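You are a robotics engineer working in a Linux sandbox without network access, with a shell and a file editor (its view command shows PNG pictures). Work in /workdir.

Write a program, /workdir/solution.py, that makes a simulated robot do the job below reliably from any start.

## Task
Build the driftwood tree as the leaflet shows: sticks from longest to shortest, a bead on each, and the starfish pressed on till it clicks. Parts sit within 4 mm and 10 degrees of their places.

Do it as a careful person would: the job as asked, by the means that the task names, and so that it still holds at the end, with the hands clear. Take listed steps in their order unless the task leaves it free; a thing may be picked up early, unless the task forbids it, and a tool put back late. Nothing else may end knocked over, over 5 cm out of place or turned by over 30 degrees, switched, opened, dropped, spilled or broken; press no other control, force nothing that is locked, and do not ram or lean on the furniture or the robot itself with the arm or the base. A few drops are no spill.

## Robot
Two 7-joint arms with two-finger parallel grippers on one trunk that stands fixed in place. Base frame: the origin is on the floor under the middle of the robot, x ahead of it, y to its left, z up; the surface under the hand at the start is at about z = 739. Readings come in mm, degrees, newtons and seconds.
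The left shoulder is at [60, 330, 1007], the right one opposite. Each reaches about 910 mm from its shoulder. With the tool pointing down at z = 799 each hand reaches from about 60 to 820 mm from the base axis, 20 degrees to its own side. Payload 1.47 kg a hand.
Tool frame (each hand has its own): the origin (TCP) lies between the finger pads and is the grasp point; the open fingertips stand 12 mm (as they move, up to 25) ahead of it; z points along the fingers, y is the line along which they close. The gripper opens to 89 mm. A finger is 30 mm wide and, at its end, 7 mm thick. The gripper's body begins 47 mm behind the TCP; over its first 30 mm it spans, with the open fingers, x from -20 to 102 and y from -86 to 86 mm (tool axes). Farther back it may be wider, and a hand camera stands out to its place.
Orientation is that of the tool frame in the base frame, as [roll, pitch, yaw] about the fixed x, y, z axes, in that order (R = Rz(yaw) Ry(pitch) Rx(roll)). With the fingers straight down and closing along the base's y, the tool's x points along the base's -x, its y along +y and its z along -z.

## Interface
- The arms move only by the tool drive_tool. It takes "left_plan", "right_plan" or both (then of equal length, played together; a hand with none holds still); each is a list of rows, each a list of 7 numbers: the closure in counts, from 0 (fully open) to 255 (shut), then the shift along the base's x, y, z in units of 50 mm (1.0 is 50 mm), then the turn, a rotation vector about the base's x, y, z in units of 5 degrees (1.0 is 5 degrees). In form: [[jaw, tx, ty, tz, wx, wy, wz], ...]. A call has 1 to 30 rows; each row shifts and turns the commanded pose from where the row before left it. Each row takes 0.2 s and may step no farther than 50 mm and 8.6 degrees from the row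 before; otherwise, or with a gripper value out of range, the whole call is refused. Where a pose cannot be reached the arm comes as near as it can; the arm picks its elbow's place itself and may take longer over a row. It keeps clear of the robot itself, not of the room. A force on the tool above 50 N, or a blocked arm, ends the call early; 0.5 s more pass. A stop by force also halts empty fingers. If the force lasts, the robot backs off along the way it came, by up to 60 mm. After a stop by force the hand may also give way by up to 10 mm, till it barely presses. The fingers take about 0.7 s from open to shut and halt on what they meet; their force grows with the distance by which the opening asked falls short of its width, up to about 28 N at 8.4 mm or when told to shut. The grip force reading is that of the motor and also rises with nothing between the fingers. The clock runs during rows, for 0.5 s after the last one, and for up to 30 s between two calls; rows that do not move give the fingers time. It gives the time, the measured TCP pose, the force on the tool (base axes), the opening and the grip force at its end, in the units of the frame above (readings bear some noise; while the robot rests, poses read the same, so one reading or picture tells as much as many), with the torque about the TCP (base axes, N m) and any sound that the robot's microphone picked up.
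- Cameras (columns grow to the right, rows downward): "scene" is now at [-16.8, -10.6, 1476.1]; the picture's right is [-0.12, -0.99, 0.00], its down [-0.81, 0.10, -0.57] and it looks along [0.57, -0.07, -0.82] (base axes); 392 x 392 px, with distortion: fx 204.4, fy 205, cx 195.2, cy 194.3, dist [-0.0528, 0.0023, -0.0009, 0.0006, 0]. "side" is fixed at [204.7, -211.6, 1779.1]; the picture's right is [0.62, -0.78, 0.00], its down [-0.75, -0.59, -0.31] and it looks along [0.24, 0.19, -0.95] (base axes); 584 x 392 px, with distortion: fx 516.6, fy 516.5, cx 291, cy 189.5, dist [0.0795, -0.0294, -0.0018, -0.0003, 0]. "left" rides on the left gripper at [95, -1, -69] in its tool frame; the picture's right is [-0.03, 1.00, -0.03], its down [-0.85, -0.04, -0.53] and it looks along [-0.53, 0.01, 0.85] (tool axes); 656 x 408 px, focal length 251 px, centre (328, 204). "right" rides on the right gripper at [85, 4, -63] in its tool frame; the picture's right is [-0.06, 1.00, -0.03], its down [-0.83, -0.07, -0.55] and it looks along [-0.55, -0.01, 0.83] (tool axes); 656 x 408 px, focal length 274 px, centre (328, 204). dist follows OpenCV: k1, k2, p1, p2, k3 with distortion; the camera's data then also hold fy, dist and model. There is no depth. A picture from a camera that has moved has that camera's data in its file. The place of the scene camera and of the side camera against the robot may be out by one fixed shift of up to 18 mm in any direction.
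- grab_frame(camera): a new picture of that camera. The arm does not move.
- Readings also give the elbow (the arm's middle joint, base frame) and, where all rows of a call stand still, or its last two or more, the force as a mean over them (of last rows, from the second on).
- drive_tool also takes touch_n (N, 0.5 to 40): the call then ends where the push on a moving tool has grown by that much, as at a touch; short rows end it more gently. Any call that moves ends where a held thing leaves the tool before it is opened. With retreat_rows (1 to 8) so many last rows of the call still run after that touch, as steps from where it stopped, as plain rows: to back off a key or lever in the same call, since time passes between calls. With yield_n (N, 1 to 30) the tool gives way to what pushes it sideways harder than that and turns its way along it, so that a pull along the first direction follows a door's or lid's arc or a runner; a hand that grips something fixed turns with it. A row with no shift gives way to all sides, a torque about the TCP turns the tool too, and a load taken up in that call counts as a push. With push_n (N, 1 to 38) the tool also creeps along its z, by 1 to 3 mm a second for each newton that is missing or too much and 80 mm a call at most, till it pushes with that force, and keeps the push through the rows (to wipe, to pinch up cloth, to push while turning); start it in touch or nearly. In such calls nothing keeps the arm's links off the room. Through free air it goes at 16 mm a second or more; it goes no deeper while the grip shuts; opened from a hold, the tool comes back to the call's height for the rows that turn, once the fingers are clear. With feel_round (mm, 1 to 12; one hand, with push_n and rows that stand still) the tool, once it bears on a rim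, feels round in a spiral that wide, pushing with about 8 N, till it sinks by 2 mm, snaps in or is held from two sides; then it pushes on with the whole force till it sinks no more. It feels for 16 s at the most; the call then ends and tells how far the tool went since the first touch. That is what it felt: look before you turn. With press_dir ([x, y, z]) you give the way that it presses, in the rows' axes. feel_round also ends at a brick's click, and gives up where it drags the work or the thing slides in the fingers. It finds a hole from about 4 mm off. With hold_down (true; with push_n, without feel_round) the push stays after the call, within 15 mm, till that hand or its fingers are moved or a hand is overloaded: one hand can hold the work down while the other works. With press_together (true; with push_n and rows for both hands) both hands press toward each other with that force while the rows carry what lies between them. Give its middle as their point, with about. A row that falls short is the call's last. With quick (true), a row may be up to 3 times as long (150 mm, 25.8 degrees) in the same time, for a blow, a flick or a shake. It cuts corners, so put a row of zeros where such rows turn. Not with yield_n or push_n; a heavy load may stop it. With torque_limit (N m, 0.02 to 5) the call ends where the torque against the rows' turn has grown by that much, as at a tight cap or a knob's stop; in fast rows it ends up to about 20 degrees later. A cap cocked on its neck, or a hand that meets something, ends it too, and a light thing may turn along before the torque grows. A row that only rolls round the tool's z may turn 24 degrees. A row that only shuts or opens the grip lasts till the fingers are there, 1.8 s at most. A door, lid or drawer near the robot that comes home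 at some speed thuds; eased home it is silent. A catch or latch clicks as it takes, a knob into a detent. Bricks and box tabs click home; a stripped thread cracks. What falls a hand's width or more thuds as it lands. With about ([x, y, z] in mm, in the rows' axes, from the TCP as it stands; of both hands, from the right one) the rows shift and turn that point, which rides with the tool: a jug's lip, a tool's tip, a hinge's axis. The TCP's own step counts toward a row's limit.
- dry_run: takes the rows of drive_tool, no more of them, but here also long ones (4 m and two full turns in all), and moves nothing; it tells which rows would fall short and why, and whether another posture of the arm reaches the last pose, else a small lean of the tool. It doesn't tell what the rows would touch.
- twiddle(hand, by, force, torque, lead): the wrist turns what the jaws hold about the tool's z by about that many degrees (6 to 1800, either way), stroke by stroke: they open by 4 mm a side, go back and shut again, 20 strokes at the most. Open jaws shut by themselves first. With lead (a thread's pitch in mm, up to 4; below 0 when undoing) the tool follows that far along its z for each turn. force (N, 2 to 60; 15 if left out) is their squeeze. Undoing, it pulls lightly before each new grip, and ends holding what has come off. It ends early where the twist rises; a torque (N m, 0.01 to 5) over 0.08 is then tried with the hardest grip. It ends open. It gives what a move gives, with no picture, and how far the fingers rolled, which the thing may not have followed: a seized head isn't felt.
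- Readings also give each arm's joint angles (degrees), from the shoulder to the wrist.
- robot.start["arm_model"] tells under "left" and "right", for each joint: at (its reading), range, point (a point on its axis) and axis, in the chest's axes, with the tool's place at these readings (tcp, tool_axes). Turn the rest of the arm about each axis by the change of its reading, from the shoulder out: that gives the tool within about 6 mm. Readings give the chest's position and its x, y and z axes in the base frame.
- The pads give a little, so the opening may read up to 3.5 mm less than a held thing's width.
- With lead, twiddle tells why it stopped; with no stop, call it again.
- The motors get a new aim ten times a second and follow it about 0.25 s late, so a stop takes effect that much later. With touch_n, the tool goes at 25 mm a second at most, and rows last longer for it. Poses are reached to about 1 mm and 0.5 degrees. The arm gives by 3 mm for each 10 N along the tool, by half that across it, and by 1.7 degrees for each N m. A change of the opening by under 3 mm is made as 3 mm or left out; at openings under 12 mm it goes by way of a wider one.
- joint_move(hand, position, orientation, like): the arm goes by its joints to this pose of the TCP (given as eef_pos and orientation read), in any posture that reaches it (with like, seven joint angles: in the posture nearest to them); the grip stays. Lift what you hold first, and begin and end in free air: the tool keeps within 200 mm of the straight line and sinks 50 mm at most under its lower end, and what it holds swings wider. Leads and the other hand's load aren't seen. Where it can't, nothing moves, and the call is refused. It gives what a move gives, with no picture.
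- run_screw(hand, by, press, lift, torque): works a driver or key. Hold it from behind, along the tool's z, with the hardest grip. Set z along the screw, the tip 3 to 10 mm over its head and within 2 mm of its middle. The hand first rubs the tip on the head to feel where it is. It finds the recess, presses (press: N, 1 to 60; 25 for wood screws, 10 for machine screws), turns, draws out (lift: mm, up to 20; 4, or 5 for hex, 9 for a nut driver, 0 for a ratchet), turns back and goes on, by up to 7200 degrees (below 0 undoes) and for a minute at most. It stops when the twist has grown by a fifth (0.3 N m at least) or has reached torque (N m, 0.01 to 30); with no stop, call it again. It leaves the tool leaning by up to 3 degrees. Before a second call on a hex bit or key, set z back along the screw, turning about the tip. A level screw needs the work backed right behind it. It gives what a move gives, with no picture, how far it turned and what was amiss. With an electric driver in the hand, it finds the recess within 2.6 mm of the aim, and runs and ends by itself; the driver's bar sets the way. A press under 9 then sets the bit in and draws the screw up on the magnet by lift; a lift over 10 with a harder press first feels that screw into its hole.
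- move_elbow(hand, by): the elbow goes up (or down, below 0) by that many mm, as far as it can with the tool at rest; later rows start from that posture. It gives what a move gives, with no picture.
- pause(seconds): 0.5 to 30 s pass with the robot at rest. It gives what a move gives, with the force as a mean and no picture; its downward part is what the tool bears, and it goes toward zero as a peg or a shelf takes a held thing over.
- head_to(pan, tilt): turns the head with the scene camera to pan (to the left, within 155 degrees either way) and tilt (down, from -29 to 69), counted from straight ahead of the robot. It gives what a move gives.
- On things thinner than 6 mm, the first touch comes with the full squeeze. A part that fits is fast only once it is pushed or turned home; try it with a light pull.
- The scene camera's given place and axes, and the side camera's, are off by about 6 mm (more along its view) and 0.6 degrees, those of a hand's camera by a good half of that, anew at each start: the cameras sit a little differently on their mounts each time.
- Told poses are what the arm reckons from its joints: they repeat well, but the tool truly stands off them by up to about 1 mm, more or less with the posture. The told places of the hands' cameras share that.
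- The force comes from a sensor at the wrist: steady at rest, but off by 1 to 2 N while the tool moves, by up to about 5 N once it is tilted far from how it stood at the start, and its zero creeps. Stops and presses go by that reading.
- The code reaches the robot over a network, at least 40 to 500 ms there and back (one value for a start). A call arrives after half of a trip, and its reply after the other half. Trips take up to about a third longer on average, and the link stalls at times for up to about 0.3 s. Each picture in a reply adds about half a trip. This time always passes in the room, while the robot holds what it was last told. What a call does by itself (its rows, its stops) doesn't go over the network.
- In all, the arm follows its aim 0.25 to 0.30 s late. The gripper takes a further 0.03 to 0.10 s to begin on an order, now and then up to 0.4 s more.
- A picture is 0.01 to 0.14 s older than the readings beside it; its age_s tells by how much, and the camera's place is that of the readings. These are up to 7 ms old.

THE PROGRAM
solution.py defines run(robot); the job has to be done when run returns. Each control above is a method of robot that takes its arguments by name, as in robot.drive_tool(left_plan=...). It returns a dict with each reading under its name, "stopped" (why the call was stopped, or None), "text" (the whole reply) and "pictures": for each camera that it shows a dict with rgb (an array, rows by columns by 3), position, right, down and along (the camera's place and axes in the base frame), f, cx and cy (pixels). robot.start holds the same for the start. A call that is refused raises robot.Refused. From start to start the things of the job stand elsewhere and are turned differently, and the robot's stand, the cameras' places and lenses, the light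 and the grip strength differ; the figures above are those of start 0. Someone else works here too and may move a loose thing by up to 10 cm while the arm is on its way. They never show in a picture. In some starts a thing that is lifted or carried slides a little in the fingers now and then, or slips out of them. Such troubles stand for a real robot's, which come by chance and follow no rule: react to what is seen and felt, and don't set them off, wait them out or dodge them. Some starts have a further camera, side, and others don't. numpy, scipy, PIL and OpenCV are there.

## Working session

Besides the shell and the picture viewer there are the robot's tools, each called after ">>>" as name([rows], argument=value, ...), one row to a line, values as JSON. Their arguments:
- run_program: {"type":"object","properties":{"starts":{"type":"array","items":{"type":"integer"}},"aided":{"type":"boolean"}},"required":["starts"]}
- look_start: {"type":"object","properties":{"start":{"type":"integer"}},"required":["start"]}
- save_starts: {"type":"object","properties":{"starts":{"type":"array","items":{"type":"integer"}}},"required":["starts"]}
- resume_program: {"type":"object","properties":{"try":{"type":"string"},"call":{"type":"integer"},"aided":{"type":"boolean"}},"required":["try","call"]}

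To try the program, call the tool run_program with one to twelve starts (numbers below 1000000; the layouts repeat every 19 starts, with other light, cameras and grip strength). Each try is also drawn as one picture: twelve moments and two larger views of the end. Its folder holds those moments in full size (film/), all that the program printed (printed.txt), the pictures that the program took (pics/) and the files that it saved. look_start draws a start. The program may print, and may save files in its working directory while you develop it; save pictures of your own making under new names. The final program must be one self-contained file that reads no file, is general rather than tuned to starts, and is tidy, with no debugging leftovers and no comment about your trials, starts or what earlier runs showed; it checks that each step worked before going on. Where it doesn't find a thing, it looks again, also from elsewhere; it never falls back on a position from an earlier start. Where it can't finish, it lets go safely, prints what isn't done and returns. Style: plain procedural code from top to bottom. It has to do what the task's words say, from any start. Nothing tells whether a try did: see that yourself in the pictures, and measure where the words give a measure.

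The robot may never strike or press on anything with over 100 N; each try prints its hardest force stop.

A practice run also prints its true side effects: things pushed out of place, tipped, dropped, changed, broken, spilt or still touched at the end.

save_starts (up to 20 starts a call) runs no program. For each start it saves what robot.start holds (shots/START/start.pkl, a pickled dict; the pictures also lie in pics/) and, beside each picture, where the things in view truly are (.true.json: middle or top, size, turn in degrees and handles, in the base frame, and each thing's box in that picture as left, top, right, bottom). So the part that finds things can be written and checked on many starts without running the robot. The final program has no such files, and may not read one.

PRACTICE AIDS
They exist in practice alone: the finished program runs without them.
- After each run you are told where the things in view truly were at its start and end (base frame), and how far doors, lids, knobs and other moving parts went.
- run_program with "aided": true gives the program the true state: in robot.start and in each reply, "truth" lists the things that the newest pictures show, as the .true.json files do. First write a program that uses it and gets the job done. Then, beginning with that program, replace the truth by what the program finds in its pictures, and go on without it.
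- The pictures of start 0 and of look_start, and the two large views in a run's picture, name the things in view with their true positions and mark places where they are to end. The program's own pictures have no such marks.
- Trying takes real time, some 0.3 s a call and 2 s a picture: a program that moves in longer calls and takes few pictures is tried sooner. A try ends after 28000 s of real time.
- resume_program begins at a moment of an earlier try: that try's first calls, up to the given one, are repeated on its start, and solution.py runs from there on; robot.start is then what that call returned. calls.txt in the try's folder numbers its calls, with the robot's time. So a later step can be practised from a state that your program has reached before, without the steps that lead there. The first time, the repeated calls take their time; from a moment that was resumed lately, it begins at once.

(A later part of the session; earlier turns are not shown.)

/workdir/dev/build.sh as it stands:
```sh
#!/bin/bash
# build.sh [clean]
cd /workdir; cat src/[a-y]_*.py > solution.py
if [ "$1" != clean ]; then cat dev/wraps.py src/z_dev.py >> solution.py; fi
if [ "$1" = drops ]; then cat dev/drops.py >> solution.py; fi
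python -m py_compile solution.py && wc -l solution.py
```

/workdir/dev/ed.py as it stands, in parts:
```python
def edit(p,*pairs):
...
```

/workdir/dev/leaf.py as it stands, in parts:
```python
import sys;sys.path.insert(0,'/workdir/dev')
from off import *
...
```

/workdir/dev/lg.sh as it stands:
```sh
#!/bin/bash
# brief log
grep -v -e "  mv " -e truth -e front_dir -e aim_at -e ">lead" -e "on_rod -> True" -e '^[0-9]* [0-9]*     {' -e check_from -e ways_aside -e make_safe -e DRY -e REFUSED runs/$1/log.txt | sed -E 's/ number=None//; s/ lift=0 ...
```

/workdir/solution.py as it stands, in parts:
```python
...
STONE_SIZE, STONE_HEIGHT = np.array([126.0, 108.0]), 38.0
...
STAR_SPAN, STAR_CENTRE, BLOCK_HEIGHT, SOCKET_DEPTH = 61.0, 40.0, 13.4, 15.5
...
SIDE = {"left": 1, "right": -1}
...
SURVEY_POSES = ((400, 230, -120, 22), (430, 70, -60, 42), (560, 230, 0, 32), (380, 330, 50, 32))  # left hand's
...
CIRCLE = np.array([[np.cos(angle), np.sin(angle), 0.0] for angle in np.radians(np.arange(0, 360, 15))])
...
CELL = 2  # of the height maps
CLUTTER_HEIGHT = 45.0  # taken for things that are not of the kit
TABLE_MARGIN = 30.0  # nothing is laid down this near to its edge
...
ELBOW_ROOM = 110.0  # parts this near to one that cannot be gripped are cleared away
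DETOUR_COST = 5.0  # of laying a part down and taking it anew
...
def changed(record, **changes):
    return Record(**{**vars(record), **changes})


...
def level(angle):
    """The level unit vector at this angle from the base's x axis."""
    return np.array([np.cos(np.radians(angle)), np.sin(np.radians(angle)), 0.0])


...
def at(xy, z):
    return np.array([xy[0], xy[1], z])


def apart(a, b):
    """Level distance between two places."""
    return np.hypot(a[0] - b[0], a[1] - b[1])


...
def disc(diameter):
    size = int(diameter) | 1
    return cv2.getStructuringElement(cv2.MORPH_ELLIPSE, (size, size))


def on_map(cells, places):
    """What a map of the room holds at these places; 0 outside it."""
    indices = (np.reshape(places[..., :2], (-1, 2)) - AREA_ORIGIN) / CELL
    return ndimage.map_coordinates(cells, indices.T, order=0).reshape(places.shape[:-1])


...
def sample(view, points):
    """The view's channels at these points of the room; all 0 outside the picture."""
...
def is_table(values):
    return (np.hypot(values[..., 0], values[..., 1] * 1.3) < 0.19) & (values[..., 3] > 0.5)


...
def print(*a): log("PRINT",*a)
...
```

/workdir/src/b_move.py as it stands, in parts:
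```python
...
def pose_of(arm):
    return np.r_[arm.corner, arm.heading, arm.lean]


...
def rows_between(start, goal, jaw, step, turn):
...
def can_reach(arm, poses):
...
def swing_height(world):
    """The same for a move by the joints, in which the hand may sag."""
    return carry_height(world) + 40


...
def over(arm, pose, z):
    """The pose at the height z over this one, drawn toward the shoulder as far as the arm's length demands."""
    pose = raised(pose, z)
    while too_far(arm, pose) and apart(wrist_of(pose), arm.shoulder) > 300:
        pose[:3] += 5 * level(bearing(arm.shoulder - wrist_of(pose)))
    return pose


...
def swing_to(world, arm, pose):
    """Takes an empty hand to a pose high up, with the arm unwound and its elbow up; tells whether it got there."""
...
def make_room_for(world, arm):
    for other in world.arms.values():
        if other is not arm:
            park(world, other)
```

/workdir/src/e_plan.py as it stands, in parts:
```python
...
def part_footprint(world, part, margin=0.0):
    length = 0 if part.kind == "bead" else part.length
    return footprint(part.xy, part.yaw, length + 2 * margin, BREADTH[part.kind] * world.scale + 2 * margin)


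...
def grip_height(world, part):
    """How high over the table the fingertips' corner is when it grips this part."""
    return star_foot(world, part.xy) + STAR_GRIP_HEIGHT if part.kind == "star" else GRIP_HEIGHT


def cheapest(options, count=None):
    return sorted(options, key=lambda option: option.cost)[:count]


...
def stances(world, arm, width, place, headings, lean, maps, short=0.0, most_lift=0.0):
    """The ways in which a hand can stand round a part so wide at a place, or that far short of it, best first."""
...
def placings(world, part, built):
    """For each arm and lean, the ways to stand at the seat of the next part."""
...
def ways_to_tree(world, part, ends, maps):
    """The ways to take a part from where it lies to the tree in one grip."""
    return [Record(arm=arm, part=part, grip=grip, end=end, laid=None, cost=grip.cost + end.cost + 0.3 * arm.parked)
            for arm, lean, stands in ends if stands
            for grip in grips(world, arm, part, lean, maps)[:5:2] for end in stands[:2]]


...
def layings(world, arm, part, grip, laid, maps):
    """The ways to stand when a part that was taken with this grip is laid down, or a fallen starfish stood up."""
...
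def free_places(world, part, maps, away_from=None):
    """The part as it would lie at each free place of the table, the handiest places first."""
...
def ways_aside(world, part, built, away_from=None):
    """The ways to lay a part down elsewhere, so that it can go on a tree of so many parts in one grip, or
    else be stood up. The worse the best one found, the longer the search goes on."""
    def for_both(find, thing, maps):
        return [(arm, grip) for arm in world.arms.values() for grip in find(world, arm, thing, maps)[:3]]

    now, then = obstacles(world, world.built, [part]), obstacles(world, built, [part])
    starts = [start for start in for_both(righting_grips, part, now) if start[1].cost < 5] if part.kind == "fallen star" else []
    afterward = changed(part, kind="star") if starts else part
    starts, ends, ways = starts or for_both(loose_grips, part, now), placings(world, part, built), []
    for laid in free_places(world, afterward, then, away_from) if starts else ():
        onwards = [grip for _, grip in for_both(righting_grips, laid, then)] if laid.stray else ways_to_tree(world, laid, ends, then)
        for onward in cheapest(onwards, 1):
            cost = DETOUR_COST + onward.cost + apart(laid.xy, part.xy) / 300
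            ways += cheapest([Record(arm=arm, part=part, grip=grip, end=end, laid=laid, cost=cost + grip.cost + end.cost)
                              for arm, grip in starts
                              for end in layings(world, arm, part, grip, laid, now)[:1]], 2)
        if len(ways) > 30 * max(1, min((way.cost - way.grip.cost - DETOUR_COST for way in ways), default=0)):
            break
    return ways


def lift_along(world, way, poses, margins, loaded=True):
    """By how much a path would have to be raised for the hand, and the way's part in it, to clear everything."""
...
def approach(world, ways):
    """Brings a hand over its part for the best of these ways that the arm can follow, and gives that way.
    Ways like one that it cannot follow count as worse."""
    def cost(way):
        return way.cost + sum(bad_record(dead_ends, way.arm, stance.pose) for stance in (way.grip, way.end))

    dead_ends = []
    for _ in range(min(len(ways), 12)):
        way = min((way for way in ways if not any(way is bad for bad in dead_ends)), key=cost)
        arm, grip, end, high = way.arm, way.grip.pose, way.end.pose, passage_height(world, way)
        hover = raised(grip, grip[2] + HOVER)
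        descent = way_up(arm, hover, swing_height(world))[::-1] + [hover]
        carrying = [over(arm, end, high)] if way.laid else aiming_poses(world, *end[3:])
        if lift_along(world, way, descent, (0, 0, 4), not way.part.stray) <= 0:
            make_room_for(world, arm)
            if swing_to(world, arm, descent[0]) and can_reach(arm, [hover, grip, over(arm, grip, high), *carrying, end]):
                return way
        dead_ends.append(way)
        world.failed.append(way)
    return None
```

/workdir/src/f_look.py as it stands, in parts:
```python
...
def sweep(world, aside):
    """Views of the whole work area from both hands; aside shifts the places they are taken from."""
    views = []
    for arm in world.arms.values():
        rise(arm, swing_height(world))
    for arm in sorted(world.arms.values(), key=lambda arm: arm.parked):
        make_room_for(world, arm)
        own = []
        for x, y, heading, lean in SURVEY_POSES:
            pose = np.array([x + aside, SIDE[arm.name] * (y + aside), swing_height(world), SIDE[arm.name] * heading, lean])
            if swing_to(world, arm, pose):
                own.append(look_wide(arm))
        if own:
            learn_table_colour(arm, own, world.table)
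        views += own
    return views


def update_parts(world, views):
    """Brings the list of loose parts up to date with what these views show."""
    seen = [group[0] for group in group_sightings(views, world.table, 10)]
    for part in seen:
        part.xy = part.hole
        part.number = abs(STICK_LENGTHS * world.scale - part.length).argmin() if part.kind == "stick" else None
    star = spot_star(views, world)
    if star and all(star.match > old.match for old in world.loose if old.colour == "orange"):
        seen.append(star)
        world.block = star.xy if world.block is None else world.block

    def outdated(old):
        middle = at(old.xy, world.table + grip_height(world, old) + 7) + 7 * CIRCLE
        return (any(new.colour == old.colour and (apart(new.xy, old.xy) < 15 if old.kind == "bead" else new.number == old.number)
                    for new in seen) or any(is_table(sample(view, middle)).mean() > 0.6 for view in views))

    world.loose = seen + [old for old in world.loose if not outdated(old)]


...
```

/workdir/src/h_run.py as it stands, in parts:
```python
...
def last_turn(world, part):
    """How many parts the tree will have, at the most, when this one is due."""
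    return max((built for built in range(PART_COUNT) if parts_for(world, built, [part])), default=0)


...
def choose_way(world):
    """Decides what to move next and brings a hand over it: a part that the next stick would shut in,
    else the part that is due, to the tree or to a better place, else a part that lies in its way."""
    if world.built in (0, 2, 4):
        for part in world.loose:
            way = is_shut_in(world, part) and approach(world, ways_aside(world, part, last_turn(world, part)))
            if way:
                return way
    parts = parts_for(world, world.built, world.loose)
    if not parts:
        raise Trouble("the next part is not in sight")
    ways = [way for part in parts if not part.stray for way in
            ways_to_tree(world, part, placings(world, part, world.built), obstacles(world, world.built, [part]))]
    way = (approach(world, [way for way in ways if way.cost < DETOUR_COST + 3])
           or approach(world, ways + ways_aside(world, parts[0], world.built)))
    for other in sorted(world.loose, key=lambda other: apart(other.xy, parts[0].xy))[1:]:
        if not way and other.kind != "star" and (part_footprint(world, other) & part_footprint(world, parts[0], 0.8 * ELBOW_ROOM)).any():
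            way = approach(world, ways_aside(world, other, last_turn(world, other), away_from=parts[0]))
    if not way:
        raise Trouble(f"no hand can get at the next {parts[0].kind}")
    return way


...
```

```bash
cd /workdir && cat src/g_act.py; cat dev/wraps.py src/z_dev.py | head -130
```

```text
# ---------------------------------------------------------------- handling parts

def check_from_above(world, arm, part):
    """Measures a part's place once more from just over it."""
    view = look(arm)
    if part.kind == "star":
        star = fit_star([view], star_centre(world, part.xy), [part.yaw], world.scale)
        xy, there = star.xy, star.match > 0.6 and abs(wrap(star.yaw - part.yaw, 180)) < 10
    else:
        top = world.table + HEIGHT[part.kind] * world.scale
        xy, depth = dark_spot(view, part.xy, top, 7)
        rim = sample(view, at(xy, top) + 7 * CIRCLE)
        there = depth > 0.1 and np.median(tints(rim)[part.colour.replace("wood", "white")]) > 1
    if not there or apart(xy, part.xy) > 6:
        raise Trouble(f"the {part.kind} is no longer where it was")
    part.xy = xy


def feel_down(arm, part, z, leeway):
    """Lowers the open fingers round a part to their height for the grip; beside one that lies, they feel for the table."""
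    if part.stray:
        if go_to_height(arm, z + 25, touch=5):
            raise Trouble(f"something is in the way to the {part.kind}")
        go_to_height(arm, z - 5, 1.5, touch=3)
    elif go_to_height(arm, z + (0 if part.kind == "star" else 10), touch=5):
        raise Trouble(f"something is in the way to the {part.kind}")
    elif part.kind == "star":
        return
    elif not go_to_height(arm, z - 12, 1.5, touch=3) or arm.corner[2] > z + leeway:
        raise Trouble("the table is not felt where it was seen")
    if part.stray or arm.corner[2] < z + 2:
        shift(arm, UP * (GRIP_HEIGHT + 0.3))


def way_out(world, part):
    """The level shift that takes a part out from under the branches."""
    tree, outward = tree_heights(world, world.built) > 0, level(bearing(part.xy - world.stone.xy))
    for distance in range(0, 120, 10):
        if not tree[part_footprint(world, changed(part, xy=part.xy + distance * outward[:2]), 8)].any():
            break
    return distance * outward


def pick_up(world, way):
    """Comes down round a part, grips it and lifts it off the table."""
    arm, part, grip = way.arm, way.part, way.grip
    width = WIDTH[part.kind] * world.scale
    set_jaw(arm, width + 20)
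    come_down(arm, raised(grip.pose, grip.pose[2] + HOVER))
    if not part.stray:
        check_from_above(world, arm, part)
    corner = at(part.xy, grip.pose[2]) - grip.short * level(grip.pose[3])
    set_jaw(arm, grip.opening)
    settle_at(arm, at(corner, arm.corner[2] - 15))
    feel_down(arm, part, corner[2], 6 if way.laid else 3)
    squeeze(arm, width - 8 if part.kind == "fallen star" else 0)
    rest(arm)
    if abs(arm.opening - width) > (14 if part.stray else 8 if way.laid else 5):
        raise Trouble(f"the fingers did not close on the {part.kind}")
    world.held = Record(part=part, home=pose_of(arm), opening=grip.opening, on_rod=False)
    squeeze(arm, arm.opening - 3.5)
    if part.stray:
        shift(arm, way_out(world, part) + 4 * UP, 5, touch=12)
    shift(arm, 25 * UP, 10)


def put_down(arm, pose, via):
    """Carries the held part at the height via to a pose on the table, and lowers it till it bears."""
    rise(arm, via)
    come_down(arm, raised(pose, min(pose[2] + 40, via)))
    if not go_to_height(arm, pose[2] + 9, touch=5):
        go_to_height(arm, pose[2] - 9, 1.5, touch=3)


def tip_over(world, arm, part, opening):
    """Lets go of a part that stands on its side and strokes it over with a fingertip, away from the tree."""
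    set_jaw(arm, opening)
    rest(arm)
    shift(arm, 0.83 * WIDTH[part.kind] * world.scale * UP)
    away = min(level(arm.heading + 90), level(arm.heading - 90), key=lambda side: -apart(arm.corner + side, world.stone.xy))
    shift(arm, away * (opening / 2 + 18) + 3 * UP, 4, touch=5)


def let_go(world, arm, opening):
    set_jaw(arm, opening)
    world.held = None
    rest(arm)
    shift(arm, 20 * UP, 10)
    rise(arm, swing_height(world))


def aim_at_rod(world, arm, heading, lean):
    """Looks at the rod's tip from both sides; gives the pose that sets the held part's hole on it."""
    kind, views = world.held.part.kind, []
    for pose in aiming_poses(world, heading, lean):
        move_to(arm, pose)
        views.append(look(arm))
    tip, clearness = spot_rod_tip(views, rod_tip(world), 8, world.scale)
    if clearness > 0.45:
        world.tips.append(tip)
        world.stone.xy = rod_tip(world)[:2]
    elif len(world.tips) > 2:
        tip = rod_tip(world)
    elif clearness < 0.25:
        raise Trouble("the rod's tip is not in sight")
    if kind == "star":
        centres = [view.corner + UP * (STAR_CENTRE * world.scale - STAR_GRIP_HEIGHT) for view in views]
        fits = [fit_star([view], centre, [heading], world.scale) for view, centre in zip(views, centres)]
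        ahead = np.mean([fit.xy - view.corner[:2] for fit, view in zip(fits, views)], 0) @ level(heading)[:2]
        heading -= np.mean([fit.yaw for fit in fits]) - arm.heading
        return np.r_[tip - ahead * level(heading) + UP * STAR_GRIP_HEIGHT, heading, lean]
    (ahead, left), clearness = spot_hole_in_hand(views, kind, world.scale)
    if clearness < 0.35:
        raise Trouble(f"the {kind} has shifted in the fingers")
    return np.r_[tip - ahead * level(heading) - left * level(heading + 90) + UP * GRIP_HEIGHT, heading, lean]


def start_on_rod(arm, aim):
    """Lowers the hole over the rod's tip, trying places round the aim if it bears on the rim; tells whether it went on."""
    move_to(arm, raised(aim, aim[2] + 14))
    for miss, turn in ((0, 0), (2, 0), (2, 180), (2, 90), (2, 270), (4, 0), (4, 180)):
        settle_at(arm, aim[:3] + miss * level(arm.heading + turn) + 8 * UP)
        if not go_to_height(arm, aim[2] - 9, 1.5, touch=9) or arm.corner[2] < aim[2] - 6:
            return True
        go_to_height(arm, aim[2] + 8, 10)
    return False


def lead_down(world, arm, seat, lift):
    """Leads a threaded part down the rod till it bears on the tree, or to lift above that; tells whether it bears."""
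    seat += world.seat_error
    for _ in range(6):
        stopped = arm.corner[2] > seat + 9 and go_to_height(arm, seat + max(lift, 7), touch=6)
        if not stopped and (lift or not go_to_height(arm, seat - 10, 2, touch=6)):
            return False
        if arm.corner[2] < seat + 6:
            world.seat_error += (arm.corner[2] - seat) / 2
            return True
        rest(arm)
        shift(arm, UP + np.clip(at(arm.force, 0) * 0.3, -1.2, 1.2))
    return False


def press_home(arm):
    """Presses straight down, a little harder each time, and eases off again; tells whether it clicked."""
    rest(arm)
    unloaded, place = arm.force, arm.corner
    if not go_to_height(arm, place[2] - 22, 1.5, touch=6):
        raise Trouble("the starfish found no seat")
    seat, clicked = arm.corner[2], False
    for _ in range(24):
        clicked = "snap" in arm.heard or "click" in arm.heard
        if clicked or (arm.force - unloaded)[2] > 40 or arm.corner[2] < seat - 6:
            break
        shift(arm, at(0.7 * (place - arm.corner), -2.5))
    for _ in range(16):
        push = (arm.force - unloaded)[2]
        if push < 1.5:
            break
        shift(arm, at(0.7 * (place - arm.corner), np.clip(0.35 * push, 1.2, 5)))
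        clicked = clicked or "snap" in arm.heard
    return clicked


def press_from_above(world):
    """Presses on the top of a starfish that sits on the rod, with the shut fingers."""
    top = rod_tip(world) + UP * (HEIGHT["star"] - SOCKET_DEPTH) * world.scale
    poses = [(arm, pose_for(arm, top + 40 * UP + CORNER[0] * attitude(heading, lean)[:, 0], heading, lean))
             for arm in world.arms.values() for heading in range(0, 360, 45) for lean in (0, 15)]
    for arm, pose in sorted(poses, key=lambda option: strain(*option) + option[1][4] / 3)[:10]:
        make_room_for(world, arm)
        if swing_to(world, arm, raised(pose, pose[2] + 40)) and can_reach(arm, [raised(pose, top[2] - 30)]):
            set_jaw(arm, 0.3)
            go_to_height(arm, pose[2] - 25)
            world.clicked = press_home(arm)
            go_to_height(arm, pose[2] + 40)
            break
    if not world.clicked:
        raise Trouble("the starfish did not click")


def count_in(world, part):
    world.loose = without(world.loose, part)
    world.top, world.built, world.carried, world.failed = part, world.built + 1, None, []


def add_to_tree(world, way):
    """Takes a part from the table to its seat on the tree."""
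    arm, part, end = way.arm, way.part, way.end
    pick_up(world, way)
    world.carried = part
    rise(arm, carry_height(world))
    world.held.on_rod = any(start_on_rod(arm, aim_at_rod(world, arm, *end.pose[3:])) for _ in range(2))
    if not world.held.on_rod:
        raise Trouble("the hole does not go over the rod")
    if part.kind == "star":
        world.topped = True
        squeeze(arm)
        seated = world.clicked = press_home(arm)
    else:
        seated = lead_down(world, arm, end.pose[2], end.lift)
    let_go(world, arm, end.opening)
    if not seated and not is_on_tree(world, part):
        raise Trouble(f"the {part.kind} is not on the tree")
    count_in(world, part)


def lay_aside(world, way):
    """Moves a part to a better place on the table, the right way up, and looks how it lies there."""
    arm, part = way.arm, way.part
    pick_up(world, way)
    on_side = part.stray and arm.opening < (WIDTH[part.kind] + HEIGHT[part.kind]) / 2 * world.scale
    put_down(arm, way.end.pose, passage_height(world, way))
    if on_side and part.colour != "orange":
        tip_over(world, arm, part, way.end.opening)
    let_go(world, arm, way.end.opening)
    world.loose = without(world.loose, part) + [way.laid]
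    update_parts(world, [look_from(world, way.laid.xy)])


def resting_pose(world, arm, held):
    """Where to put a held part back: where it lay, but the starfish on the bare table, away from its peg."""
    if held.part.kind == "star":
        maps = obstacles(world, world.built, [held.part])
        for laid in free_places(world, held.part, maps):
            for stance in grips(world, arm, laid, arm.lean, maps):
                if stance.cost < 1.5:
                    return stance.pose
    return held.home


def make_safe(world):
    """After trouble: a part still held goes back on the table, and the hands rise clear."""
    for arm in world.arms.values():
        if arm.empty_under:
            held, world.held = world.held, None
            if held and arm.opening > arm.empty_under and not held.on_rod and arm.corner[2] > held.home[2] + 5:
                put_down(arm, resting_pose(world, arm, held), carry_height(world))
            let_go(world, arm, max(arm.opening, 20) + 8)
        rise(arm, carry_height(world))


_POST='check_from_above is_on_tree spot_rod_tip spot_hole_in_hand aim_at_rod press_home start_on_rod spot_stray spot_star'.split()
_PRE='add_to_tree lay_aside make_safe lead_down press_from_above tip_over'.split()


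# ======== DEV TAIL ========
import pickle, time, traceback, builtins
_LOG=open('log.txt','w');_S={'t':0,'n':0,'truth':{}};_VIEWS=[]
def _f(x):
    if isinstance(x,np.ndarray): return str(np.round(x.astype(float),1).tolist()) if x.size<9 else 'arr'
    if isinstance(x,(float,np.floating)): return str(round(float(x),2))
    if isinstance(x,(list,tuple)): return '('+' '.join(_f(y) for y in x[:16])+')'
    if isinstance(x,Record):
        if hasattr(x,'shoulder'): return x.name
        if hasattr(x,'lens'): return 'view%d'%getattr(x,'n',-1)
        if hasattr(x,'arms'): return ''
        return '{'+' '.join(k+'='+_f(v) for k,v in vars(x).items() if k not in('view','pixel','slant','hole','breadth','home','laid','width','length'))+'}'
    return str(x)
def log(*a): builtins.print('%d %.0f'%(_S['n'],_S['t']),*[_f(x) for x in a],file=_LOG,flush=True)
def print(*a): log("PRINT",*a)
class _Robot:
    def __init__(s,r): s.r=r;s.start=r.start;s.Refused=r.Refused
    def __getattr__(s,name):
        def call(**k):
            try:r=getattr(s.r,name)(**k)
            except s.Refused as e: log('  REFUSED',name,k.get('position'),k.get('like'),str(e)[:200]);raise
            _S['n']+=1;_S['t']=r.get('time_s',_S['t'])
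            extra={a:b for a,b in r.items() if not a.startswith(('left_','right_','chest','head ','truth','pict','text','time','stopped')) and 'joints allow' not in a}
            if name=='dry_run':
                if any('short' in a for a in r): log('  DRY',str(extra)[:230])
            elif name=='grab_frame': _S['truth']=r.get('truth')
            else:
                h=k.get('hand') or ('left' if 'left_plan' in k else 'right')
                R=Rotation.from_euler('xyz',r[h+'_orientation'],degrees=True).as_matrix()
                log('    mv',h[0],np.array(r[h+'_eef_pos'])+R@CORNER,round(bearing(R[:,0])),'F',r[h+'_contact_force'],'w',r[h+'_gripper_width'],[int(a) for a in r[h+'_joint angles']],'el',int(r[h+'_elbow'][2]),(r['stopped'] or '')[:70],extra or '')
            return r
        return call
def _wrap(name,pre=False):
    f=globals()[name]
    def g(*a,**k):
        if pre: log('>'+name,*a)
        t=time.process_time();r=f(*a,**k);t=time.process_time()-t
        if not pre: log(' ',name,'->',r if not(isinstance(r,list) and len(r)>7) else len(r),'cpu %.1f'%t if t>1 else '')
        return r
    globals()[name]=g
for _n in _POST: _wrap(_n)
for _n in _PRE: _wrap(_n,True)
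_look=look
def look(arm):
    v=_look(arm);v.n=_S['n'];w=_S.get('w')
    _VIEWS.append(dict(n=v.n,hand=arm.name,tcp=arm.tcp,axes=arm.axes,opening=arm.opening,heading=arm.heading,mount=arm.mount,colour=arm.table_colour,truth=_S['truth'],
        by=traceback.extract_stack()[-2].name,table=w.table,scale=w.scale,built=w.built,stone=getattr(w,'stone',None) and w.stone.xy.copy(),held=w.held and w.held.part.kind))
    pickle.dump(_VIEWS,open('views.pkl','wb'))
    if _S['truth']: log('   truth',[(t['name'][:9],t['centre'],t['yaw'],t['tilt']) for t in _S['truth'] if apart(t['centre'],arm.corner)<20 or 'base' in t['name']])
    return v
_fs=first_survey
def first_survey(w,a):
    _S['w']=w
    try:_fs(w,a)
    finally:
        log('SURVEY',w.table,w.scale,getattr(w,'stone',0),getattr(w,'leaflet',0),getattr(w,'colours',0),[(a.mount,a.eye,passing_lean(a)) for a in w.arms.values()])
        for p in w.loose: log('   ',p)
        strip=lambda r:Record(**{k:v for k,v in vars(r).items() if k not in('robot','view')})
        pickle.dump(Record(**{**vars(w),'arms':{k:strip(a) for k,a in w.arms.items()},'loose':[strip(p) for p in w.loose],'kit':[strip(p) for p in w.loose]}),open('world.pkl','wb'))
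_run=run
def run(robot):
    t=time.time()
    try:
        _run(_Robot(robot))
        if robot.start.get('truth'):
            T=robot.grab_frame(camera='scene')['truth'];b=[x for x in T if 'base' in x['name']][0];w=_S['w']
            o=[];A=[x for x in T if x is not b and x['name'][:3] in('dri','sea','sta')]
            for x in sorted([x for x in A if apart(x['centre'],b['centre'])<8 and 'bead' not in x['name']],key=lambda x:x['centre'][2]):
                k=7 if 'star' in x['name'] else abs(STICK_LENGTHS-x['size'][0]/w.scale).argmin()
                dz=x['centre'][2]-(b['foot_top_z'][1]+20*w.scale if k==7 else b['foot_top_z'][0]+seat_height(w,2*k)+8*w.scale)
                o.append('%d:%+d/z%+d'%(k,wrap(x['yaw']-b['yaw']-(STICK_TURNS+(0,))[k],180),round(dz))+(' T%d'%x['tilt'] if x['tilt']>2 else '')+(' off%.0f'%apart(x['centre'],b['centre']) if apart(x['centre'],b['centre'])>2.5 else ''))
            log('JUDGE',*o,'loose',[(x['name'][:5],x['centre']) for x in A if apart(x['centre'],b['centre'])>=8])
    except Exception: log(traceback.format_exc());builtins.print("CRASHED: see log.txt")
    finally: log('END real',time.time()-t,'cpu',time.process_time())
```

```bash
cd /workdir && ls runs | tail -8 && ls runs/033_start25 && cat dev/ev.sh && dev/ev.sh 033_start25 200 60; cat dev/staronly.py
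```

```text
031_start37
031_start38
031_start8
032_start22
032_start25
032_start28
033_start22
033_start25
calls.txt
film
film.png
log.txt
pics
printed.txt
solution.py
views.pkl
world.pkl
#!/bin/bash
# events other than plain additions
dev/lg.sh $1 400 | grep -v -e rod_tip -e ">add_to" -e " star -> {star" -e " star -> None" -e SURVEY -e '^ *[~^]*$' -e "is_on_tree -> False" | sed -E 's/ (w-?0\.[0-9]+|green=[-0-9.]+|stray=False|wood|orange)//g; s/PRINT //' | cut -c1-${2:-170} | head -${3:-50}
38 61 DROP
39 63 Setback: the fingers are empty.
45 71 Setback: the next part is not in sight.
62 91 star -> {fallen star number=0 [457 -97] yaw=133 stray=True match=0.87} 
64 105 >lay_aside {left {[410 -145] yaw=35 bead white} {c1.82 [418 -132 737 -120 0.0] sh15 o37} {c0.06 [292 -127 737 -60 0.0] sh15 o37} c7.34}
72 116 GOT 22
85 139 >lay_aside {right {[510 -163] yaw=-71 stick number=6} {c1.31 [511 -165 737 108 30] sh2.5 o40} {c0.08 [397 58 737 30 30] sh2.5 o40} c7.74}
93 151 GOT 24
105 178 >lay_aside {right {[349 -74] yaw=79 bead white} {c0.66 [348 -76 737 75 30] sh2.5 o37} {c0.02 [338 77 737 60 30] sh2.5 o37} c6.33}
114 190 GOT 22
126 209 >lay_aside {right {[592 -75] yaw=81 stick number=3} {c0.64 [592 -77 737 82 30] sh2.5 o40} {c0.0 [637 -300 737 -0.0 30] sh2.5 o40} c6.77}
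135 222 GOT 23
145 239 Setback: no hand can get at the next fallen star.
162 259 star -> {fallen star number=0 [457 -97] yaw=134 stray=True match=0.87} 
162 259 Setback: no hand can get at the next fallen star.
179 283 star -> {fallen star number=0 [457 -97] yaw=133 stray=True match=0.87} 
179 283 Setback: no hand can get at the next fallen star.
196 307 star -> {fallen star number=0 [457 -97] yaw=134 stray=True match=0.87} 
196 307 Setback: no hand can get at the next fallen star.
213 331 star -> {fallen star number=0 [457 -97] yaw=134 stray=True match=0.87} 
213 331 Setback: no hand can get at the next fallen star.
230 355 star -> {fallen star number=0 [457 -97] yaw=134 stray=True match=0.87} 
230 355 Setback: no hand can get at the next fallen star.
247 378 star -> {fallen star number=0 [457 -97] yaw=134 stray=True match=0.87} 
247 378 Setback: no hand can get at the next fallen star.
264 402 star -> {fallen star number=0 [457 -97] yaw=134 stray=True match=0.88} 
264 402 Setback: no hand can get at the next fallen star.
265 407 Not done: 0 sticks 0 beads and the starfish are not on the tree.
265 407 JUDGE loose ((drift (388 280 744)) (sea g (305 -255 741)) (drift (584 139 744)) (sea g (339 80 741)) (drift (519 239 744)) (sea g (461 -282 741)) (drift (640 -299 744)) (sea g (324 -172 741)) 
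265 407 END real 299 cpu 52

# ---- dev only: the starfish alone, made to fall several times
_DROPS.clear();_N=[3]
_fs2=first_survey
def first_survey(w,a):
    _fs2(w,a);w.built=14
_pk2=pick_up
def pick_up(w,way):
    _pk2(w,way);arm=way.arm
    if way.laid: log('GOT',arm.opening/w.scale);return
    if not _N[0]: return
    _N[0]-=1;p=resting_pose(w,arm,w.held);rise(arm,carry_height(w));come_down(arm,p+[0,0,22,0,0]);move_to(arm,pose_of(arm)+[0,0,0,0,(24,-26,-30)[_N[0]]])
    take_readings(arm,arm.robot.drive_tool(**{arm.name+'_plan':[[0,0,0,0,0,0,0]]*2+[[0,0,0,.5,0,0,0]]*3}));log('DROP');rest(arm)
```

```bash
cd /workdir && cp -r src src_bak5 && dev/build.sh clean && awk 'length>120 {print FILENAME": "FNR": "length}' src/[a-y]_*.py | wc -l; awk 'length>120 {print FILENAME": "FNR": "$0}' src/[a-y]_*.py; cat dev/ed.py
```

```text
1507 solution.py
20
src/b_move.py: 37:     count = int(max(1, np.ceil(np.linalg.norm((goal - start)[:3]) / step), np.ceil(np.hypot(*(goal - start)[3:]) / turn)))
src/b_move.py: 67:     return [row for start, goal in zip([pose_of(arm)] + poses, poses) for row in rows_between(start, goal, arm.jaw, step, turn)]
src/d_find.py: 33:             elif colour == "white" and 0.35 < part.warm < 0.85 and part.length > 48 and part.breadth < 36 + 10 * np.hypot(*slant):
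src/d_find.py: 52:     alike *= np.where(taken, 0.3, np.where(cv2.dilate(np.uint8(world.table_top), disc(2 * TABLE_MARGIN / CELL)), 1, 0.5))
src/d_find.py: 122:         if 110 < stone.length < 165 and 90 < stone.breadth and around[:, 3].min() > 0.5 and is_table(around).mean() > 0.7:
src/d_find.py: 132:     rays = at(stone.xy, table + STONE_HEIGHT / 2) + radii[:, None] * np.array([[level(stone.yaw + turn)] for turn in turns])
src/d_find.py: 214:     fits = [fit for fit in fits if fit.match > 0.6 + 0.1 * fit.stray and on_map(world.first_room, fit.xy) < CLUTTER_HEIGHT]
src/e_plan.py: 153:     return sum(2 for way in ways for stance in (way.grip, way.end) if way.arm is arm and abs(stance.pose - pose).max() < 12)
src/e_plan.py: 229:     return stances(world, arm, STAR_SPAN + 4, at(laid.xy, world.table - above), (laid.yaw + 90, laid.yaw - 90), lean, maps, ahead)
src/e_plan.py: 253:     starts = [start for start in for_both(righting_grips, part, now) if start[1].cost < 5] if part.kind == "fallen star" else []
src/e_plan.py: 257:         onwards = [grip for _, grip in for_both(righting_grips, laid, then)] if laid.stray else ways_to_tree(world, laid, ends, then)
src/e_plan.py: 260:             ways += cheapest([Record(arm=arm, part=part, grip=grip, end=end, laid=laid, cost=cost + grip.cost + end.cost)
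src/e_plan.py: 313:             if swing_to(world, arm, descent[0]) and can_reach(arm, [hover, grip, over(arm, grip, high), *carrying, end]):
src/f_look.py: 38:             pose = np.array([x + aside, SIDE[arm.name] * (y + aside), swing_height(world), SIDE[arm.name] * heading, lean])
src/f_look.py: 60:         return (any(new.colour == old.colour and (apart(new.xy, old.xy) < 15 if old.kind == "bead" else new.number == old.number)
src/g_act.py: 20:     """Lowers the open fingers round a part to their height for the grip; beside one that lies, they feel for the table."""
src/g_act.py: 80:     away = min(level(arm.heading + 90), level(arm.heading - 90), key=lambda side: -apart(arm.corner + side, world.stone.xy))
src/g_act.py: 119:     """Lowers the hole over the rod's tip, trying places round the aim if it bears on the rim; tells whether it went on."""
src/h_run.py: 34:         if not way and other.kind != "star" and (part_footprint(world, other) & part_footprint(world, parts[0], 0.8 * ELBOW_ROOM)).any():
src/h_run.py: 92:         print(f"Not done: {7 - (world.built + 1) // 2} sticks, {7 - world.built // 2} beads and the starfish are not on the tree.")
def edit(p,*pairs):
    s=open('/workdir/src/'+p).read()
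    for a,b in zip(pairs[::2],pairs[1::2]):
        if isinstance(a,tuple):
            i=s.index(a[0]);j=s.index(a[1],i) if a[1] else len(s);s=s[:i]+b+s[j:]
        else:
            assert s.count(a)==1,(p,a,s.count(a));s=s.replace(a,b)
    open('/workdir/src/'+p,'w').write(s)
```

```bash
cd /workdir && cat > /tmp/e.py <<'EOF'
import sys; sys.path.insert(0,'/workdir/dev')
from ed import edit
edit('b_move.py',
"""    count = int(max(1, np.ceil(np.linalg.norm((goal - start)[:3]) / step), np.ceil(np.hypot(*(goal - start)[3:]) / turn)))
""",
"""    change = goal - start
    count = int(max(1, np.ceil(np.linalg.norm(change[:3]) / step), np.ceil(np.hypot(*change[3:]) / turn)))
""",
"""    return [row for start, goal in zip([pose_of(arm)] + poses, poses) for row in rows_between(start, goal, arm.jaw, step, turn)]
""",
"""    return [row for start, goal in zip([pose_of(arm)] + poses, poses)
            for row in rows_between(start, goal, arm.jaw, step, turn)]
""")
edit('d_find.py',
"""            elif colour == "white" and 0.35 < part.warm < 0.85 and part.length > 48 and part.breadth < 36 + 10 * np.hypot(*slant):
""",
"""            elif (colour == "white" and 0.35 < part.warm < 0.85
                  and part.length > 48 and part.breadth < 36 + 10 * np.hypot(*slant)):
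""",
"""    alike *= np.where(taken, 0.3, np.where(cv2.dilate(np.uint8(world.table_top), disc(2 * TABLE_MARGIN / CELL)), 1, 0.5))
""",
"""    on_table = cv2.dilate(np.uint8(world.table_top), disc(2 * TABLE_MARGIN / CELL))
    alike *= np.where(taken, 0.3, np.where(on_table, 1, 0.5))
""",
"""        if 110 < stone.length < 165 and 90 < stone.breadth and around[:, 3].min() > 0.5 and is_table(around).mean() > 0.7:
""",
"""        stands_free = around[:, 3].min() > 0.5 and is_table(around).mean() > 0.7
        if stands_free and 110 < stone.length < 165 and 90 < stone.breadth:
""",
"""    rays = at(stone.xy, table + STONE_HEIGHT / 2) + radii[:, None] * np.array([[level(stone.yaw + turn)] for turn in turns])
""",
"""    directions = np.array([[level(stone.yaw + turn)] for turn in turns])
    rays = at(stone.xy, table + STONE_HEIGHT / 2) + radii[:, None] * directions
""",
"""    fits = [fit for fit in fits if fit.match > 0.6 + 0.1 * fit.stray and on_map(world.first_room, fit.xy) < CLUTTER_HEIGHT]
""",
"""    fits = [fit for fit in fits
            if fit.match > 0.6 + 0.1 * fit.stray and on_map(world.first_room, fit.xy) < CLUTTER_HEIGHT]
""")
edit('e_plan.py',
"""    return sum(2 for way in ways for stance in (way.grip, way.end) if way.arm is arm and abs(stance.pose - pose).max() < 12)
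""",
"""    return sum(2 for way in ways for stance in (way.grip, way.end)
               if way.arm is arm and abs(stance.pose - pose).max() < 12)
""",
"""    return stances(world, arm, STAR_SPAN + 4, at(laid.xy, world.table - above), (laid.yaw + 90, laid.yaw - 90), lean, maps, ahead)
""",
"""    place = at(laid.xy, world.table - above)
    return stances(world, arm, STAR_SPAN + 4, place, (laid.yaw + 90, laid.yaw - 90), lean, maps, ahead)
""",
("""    starts = [start for start in for_both(righting_grips""", """        if len(ways) > 30"""),
"""    starts = for_both(righting_grips, part, now) if part.kind == "fallen star" else []
    starts = [(arm, grip) for arm, grip in starts if grip.cost < 5]
    afterward = changed(part, kind="star") if starts else part
    starts, ends, ways = starts or for_both(loose_grips, part, now), placings(world, part, built), []
    for laid in free_places(world, afterward, then, away_from) if starts else ():
        if laid.stray:
            onwards = [grip for _, grip in for_both(righting_grips, laid, then)]
        else:
            onwards = ways_to_tree(world, laid, ends, then)
        for onward in cheapest(onwards, 1):
            cost = DETOUR_COST + onward.cost + apart(laid.xy, part.xy) / 300
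            options = [Record(arm=arm, part=part, grip=grip, end=end, laid=laid, cost=cost + grip.cost + end.cost)
                       for arm, grip in starts for end in layings(world, arm, part, grip, laid, now)[:1]]
            ways += cheapest(options, 2)
""",
"""        if lift_along(world, way, descent, (0, 0, 4), not way.part.stray) <= 0:
            make_room_for(world, arm)
            if swing_to(world, arm, descent[0]) and can_reach(arm, [hover, grip, over(arm, grip, high), *carrying, end]):
""",
"""        path = [hover, grip, over(arm, grip, high), *carrying, end]
        if lift_along(world, way, descent, (0, 0, 4), not way.part.stray) <= 0:
            make_room_for(world, arm)
            if swing_to(world, arm, descent[0]) and can_reach(arm, path):
""")
edit('f_look.py',
"""        own = []
        for x, y, heading, lean in SURVEY_POSES:
            pose = np.array([x + aside, SIDE[arm.name] * (y + aside), swing_height(world), SIDE[arm.name] * heading, lean])
""",
"""        own, side = [], SIDE[arm.name]
        for x, y, heading, lean in SURVEY_POSES:
            pose = np.array([x + aside, side * (y + aside), swing_height(world), side * heading, lean])
""",
("""    def outdated(old):""", """    world.loose = seen +"""),
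"""    def same(new, old):
        return new.colour == old.colour and (apart(new.xy, old.xy) < 15 if old.kind == "bead" else new.number == old.number)

    def outdated(old):
        middle = at(old.xy, world.table + grip_height(world, old) + 7) + 7 * CIRCLE
        return any(same(new, old) for new in seen) or any(is_table(sample(view, middle)).mean() > 0.6 for view in views)

""",
"""        return new.colour == old.colour and (apart(new.xy, old.xy) < 15 if old.kind == "bead" else new.number == old.number)
""",
"""        if new.colour != old.colour:
            return False
        return apart(new.xy, old.xy) < 15 if old.kind == "bead" else new.number == old.number
""")
edit('g_act.py',
'''    """Lowers the open fingers round a part to their height for the grip; beside one that lies, they feel for the table."""''',
'''    """Lowers the open fingers round a part to the height of the grip; beside one that lies, they feel for the table."""''',
"""    away = min(level(arm.heading + 90), level(arm.heading - 90), key=lambda side: -apart(arm.corner + side, world.stone.xy))
""",
"""    sides = level(arm.heading + 90), level(arm.heading - 90)
    away = max(sides, key=lambda side: apart(arm.corner + side, world.stone.xy))
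""",
'''    """Lowers the hole over the rod's tip, trying places round the aim if it bears on the rim; tells whether it went on."""''',
'''    """Lowers the hole over the rod's tip, trying round the aim if it bears on the rim; tells whether it went on."""''')
edit('h_run.py',
("""    for other in sorted(world.loose, key=lambda other""", """    if not way:
        raise"""),
"""    round_it = part_footprint(world, parts[0], 0.8 * ELBOW_ROOM)
    for other in sorted(world.loose, key=lambda other: apart(other.xy, parts[0].xy))[1:]:
        if not way and other.kind != "star" and (part_footprint(world, other) & round_it).any():
            way = approach(world, ways_aside(world, other, last_turn(world, other), away_from=parts[0]))
""",
"""        print(f"Not done: {7 - (world.built + 1) // 2} sticks, {7 - world.built // 2} beads and the starfish are not on the tree.")
""",
"""        sticks, beads = 7 - (world.built + 1) // 2, 7 - world.built // 2
        print(f"Not done: {sticks} sticks, {beads} beads and the starfish are not on the tree.")
""")
EOF
python /tmp/e.py && dev/build.sh clean && awk 'length>120 {print FILENAME": "FNR": "$0}' solution.py; grep -n -i -e "start [0-9]" -e "debug" -e "trial" -e "truth" -e "open(" solution.py; python - <<'EOF'
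# crude unused-name check
import ast,re
s=open('/workdir/solution.py').read();t=ast.parse(s)
names=[]
for n in t.body:
    if isinstance(n,(ast.FunctionDef,ast.ClassDef)): names.append(n.name)
    elif isinstance(n,ast.Assign):
        for x in ast.walk(n.targets[0]):
            if isinstance(x,ast.Name): names.append(x.id)
print([n for n in names if len(re.findall(r'\b'+n+r'\b',s))<2])
import builtins,symtable
def walk(tb):
    for c in tb.get_children():
        for sy in c.get_symbols():
            if sy.is_global() and sy.get_name() not in names and not hasattr(builtins,sy.get_name()) and sy.get_name() not in('np','cv2','ndimage','optimize','Rotation','Record','lru_cache'): print('undefined',c.get_name(),sy.get_name())
            if sy.is_local() and not sy.is_referenced() and sy.get_name() not in('_','.0') and not any(sy.get_name() in [z.get_name() for z in k.get_symbols()] for k in c.get_children()): print('unused',c.get_name(),sy.get_name())
        walk(c)
walk(symtable.symtable(s,'s','exec'))
EOF
```

```text
1528 solution.py
['run']
unused without record
unused rows_along step
unused rows_along turn
unused way_up arm
unused make_view side
unused make_view inner
unused learn_table_colour table
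unused group_sightings within
unused spot_fingertips light
unused calibrate arm
unused star_arms arm
unused brass socket
unused footprint xy
unused footprint half
unused block_points step
unused arm_points hinge
unused lift_needed axes
unused stances maps
unused placings maps
unused placings seat
unused placings headings
unused ways_to_tree world
unused ways_to_tree part
unused ways_to_tree maps
unused genexpr turn
unused ways_aside cost
unused for_both find
unused for_both thing
unused for_both maps
unused aiming_poses lean
unused aiming_poses middle
unused update_parts outdated
unused parts_for world
unused run robot
```

>>> run_program(starts=[100,101])

```text
start 100: the program ran to its end; ended at 1005 s after 493 calls; force stops 0; side effects: none; picture: runs/034_start100/film.png
truly, at the start (base frame, mm): stone tree base middle [545.0, 29.0, 887.0], turned -78.0 degrees; driftwood stick middle [501.0, 245.0, 757.0], turned -70.0 degrees; sea glass bead middle [382.0, -182.0, 754.0], turned -87.0 degrees; driftwood stick middle [347.0, 219.0, 757.0], turned -96.0 degrees; sea glass bead middle [328.0, -220.0, 754.0], turned 121.0 degrees; driftwood stick middle [434.0, 205.0, 757.0], turned 85.0 degrees; sea glass bead middle [378.0, 100.0, 754.0], turned -154.0 degrees; driftwood stick middle [660.0, -69.0, 757.0], turned -89.0 degrees; sea glass bead middle [496.0, -92.0, 754.0], turned 178.0 degrees; driftwood stick middle [640.0, 347.0, 757.0], turned 8.0 degrees; sea glass bead middle [330.0, -62.0, 754.0], turned 76.0 degrees; driftwood stick middle [437.0, -18.0, 757.0], turned -75.0 degrees; sea glass bead middle [473.0, -181.0, 754.0], turned -47.0 degrees; driftwood stick middle [628.0, 76.0, 757.0], turned 110.0 degrees; sea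 glass bead middle [389.0, -109.0, 754.0], turned 142.0 degrees; starfish topper middle [556.0, -182.0, 803.0], turned -164.0 degrees
truly, at the end (base frame, mm): stone tree base middle [546.0, 29.0, 887.0], turned -78.0 degrees; driftwood stick middle [545.0, 28.0, 800.0], turned 102.0 degrees; sea glass bead middle [545.0, 28.0, 815.0], turned -57.0 degrees; driftwood stick middle [545.0, 28.0, 831.0], turned 125.0 degrees; sea glass bead middle [545.0, 29.0, 846.0], turned 164.0 degrees; driftwood stick middle [545.0, 29.0, 862.0], turned -97.0 degrees; sea glass bead middle [545.0, 29.0, 877.0], turned 175.0 degrees; driftwood stick middle [546.0, 29.0, 893.0], turned 115.0 degrees; sea glass bead middle [546.0, 28.0, 1001.0], turned 160.0 degrees; driftwood stick middle [545.0, 29.0, 923.0], turned -99.0 degrees; sea glass bead middle [546.0, 29.0, 939.0], turned 105.0 degrees; driftwood stick middle [545.0, 29.0, 955.0], turned -62.0 degrees; sea glass bead middle [545.0, 29.0, 970.0], turned -31.0 degrees; driftwood stick middle [545.0, 29.0, 986.0], turned 102.0 degrees; sea glass bead middle [545.0, 29.0, 908.0], turned 172.0 degrees; starfish topper middle [546.0, 29.0, 1050.0], turned -80.0 degrees
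The tree is built.

start 101: the program ran to its end; ended at 835 s after 490 calls; force stops 0; side effects: none; picture: runs/034_start101/film.png
truly, at the start (base frame, mm): stone tree base middle [483.0, 0.0, 860.0], turned -122.0 degrees; driftwood stick middle [388.0, 280.0, 744.0], turned 84.0 degrees; sea glass bead middle [305.0, -255.0, 741.0], turned -110.0 degrees; driftwood stick middle [584.0, 139.0, 744.0], turned 68.0 degrees; sea glass bead middle [350.0, -75.0, 741.0], turned 108.0 degrees; driftwood stick middle [519.0, 239.0, 744.0], turned 63.0 degrees; sea glass bead middle [461.0, -282.0, 741.0], turned 140.0 degrees; driftwood stick middle [594.0, -75.0, 744.0], turned -96.0 degrees; sea glass bead middle [324.0, -172.0, 741.0], turned 28.0 degrees; driftwood stick middle [448.0, 204.0, 744.0], turned -88.0 degrees; sea glass bead middle [411.0, -144.0, 741.0], turned 47.0 degrees; driftwood stick middle [332.0, 260.0, 744.0], turned -79.0 degrees; sea glass bead middle [361.0, 139.0, 741.0], turned -63.0 degrees; driftwood stick middle [511.0, -163.0, 744.0], turned 104.0 degrees; sea glass bead middle [335.0, 38.0, 741.0], turned -178.0 degrees; starfish topper middle [577.0, -250.0, 785.0], turned 19.0 degrees
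truly, at the end (base frame, mm): stone tree base middle [483.0, -1.0, 860.0], turned -123.0 degrees; driftwood stick middle [483.0, -1.0, 782.0], turned 56.0 degrees; sea glass bead middle [483.0, -1.0, 796.0], turned -87.0 degrees; driftwood stick middle [483.0, -1.0, 809.0], turned -99.0 degrees; sea glass bead middle [483.0, -1.0, 823.0], turned 136.0 degrees; driftwood stick middle [483.0, -1.0, 837.0], turned -143.0 degrees; sea glass bead middle [483.0, -1.0, 851.0], turned 138.0 degrees; driftwood stick middle [483.0, -1.0, 865.0], turned -111.0 degrees; sea glass bead middle [483.0, -1.0, 962.0], turned 39.0 degrees; driftwood stick middle [483.0, -1.0, 892.0], turned 35.0 degrees; sea glass bead middle [483.0, -1.0, 906.0], turned 1.0 degrees; driftwood stick middle [483.0, -1.0, 920.0], turned -108.0 degrees; sea glass bead middle [483.0, -1.0, 934.0], turned -80.0 degrees; driftwood stick middle [483.0, -1.0, 948.0], turned 55.0 degrees; sea glass bead middle [483.0, -1.0, 878.0], turned 167.0 degrees; starfish topper middle [483.0, -1.0, 1005.0], turned 58.0 degrees
The tree is built.
```

View /workdir/runs/034_start100/film.png

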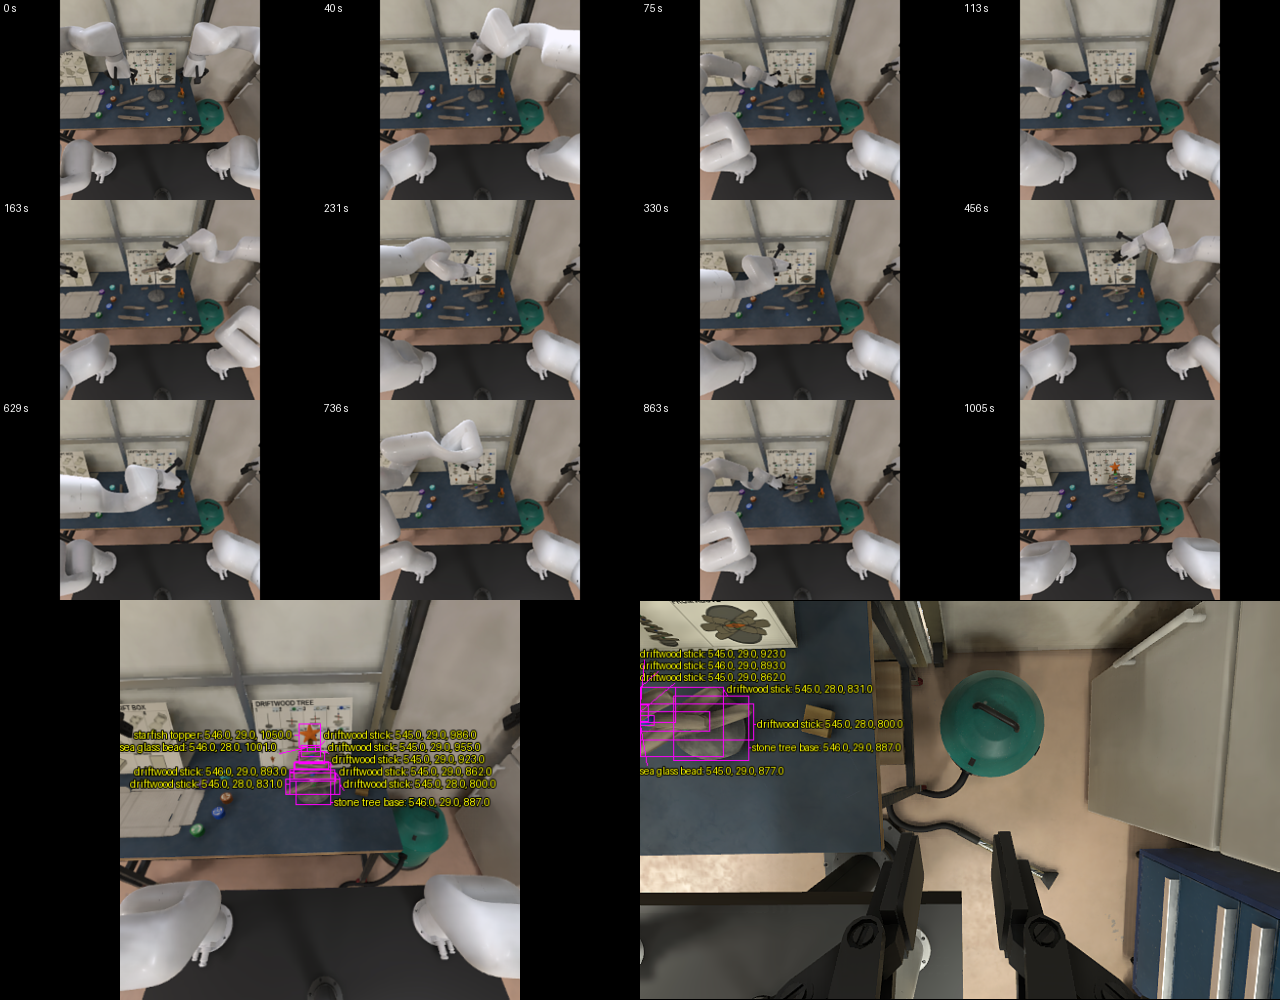

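```bash
cd /workdir && ls runs/034_start100 runs/034_start100/film; ls runs/034_start100/pics | head -30
```

```text
runs/034_start100:
calls.txt
film
film.png
pics
printed.txt
solution.py

runs/034_start100/film:
00_0s.png
01_40s.png
02_75s.png
03_113s.png
04_163s.png
05_231s.png
06_330s.png
07_456s.png
08_629s.png
09_736s.png
10_863s.png
11_1005s.png
000_left.json
000_left.png
000_right.json
000_right.png
000_scene.json
000_scene.png
000_side.json
000_side.png
006_left.json
006_left.png
008_left.json
008_left.png
011_left.json
011_left.png
014_left.json
014_left.png
018_right.json
018_right.png
020_right.json
020_right.png
023_right.json
023_right.png
025_right.json
025_right.png
028_right.json
028_right.png
031_right.json
031_right.png
037_left.json
037_left.png
```

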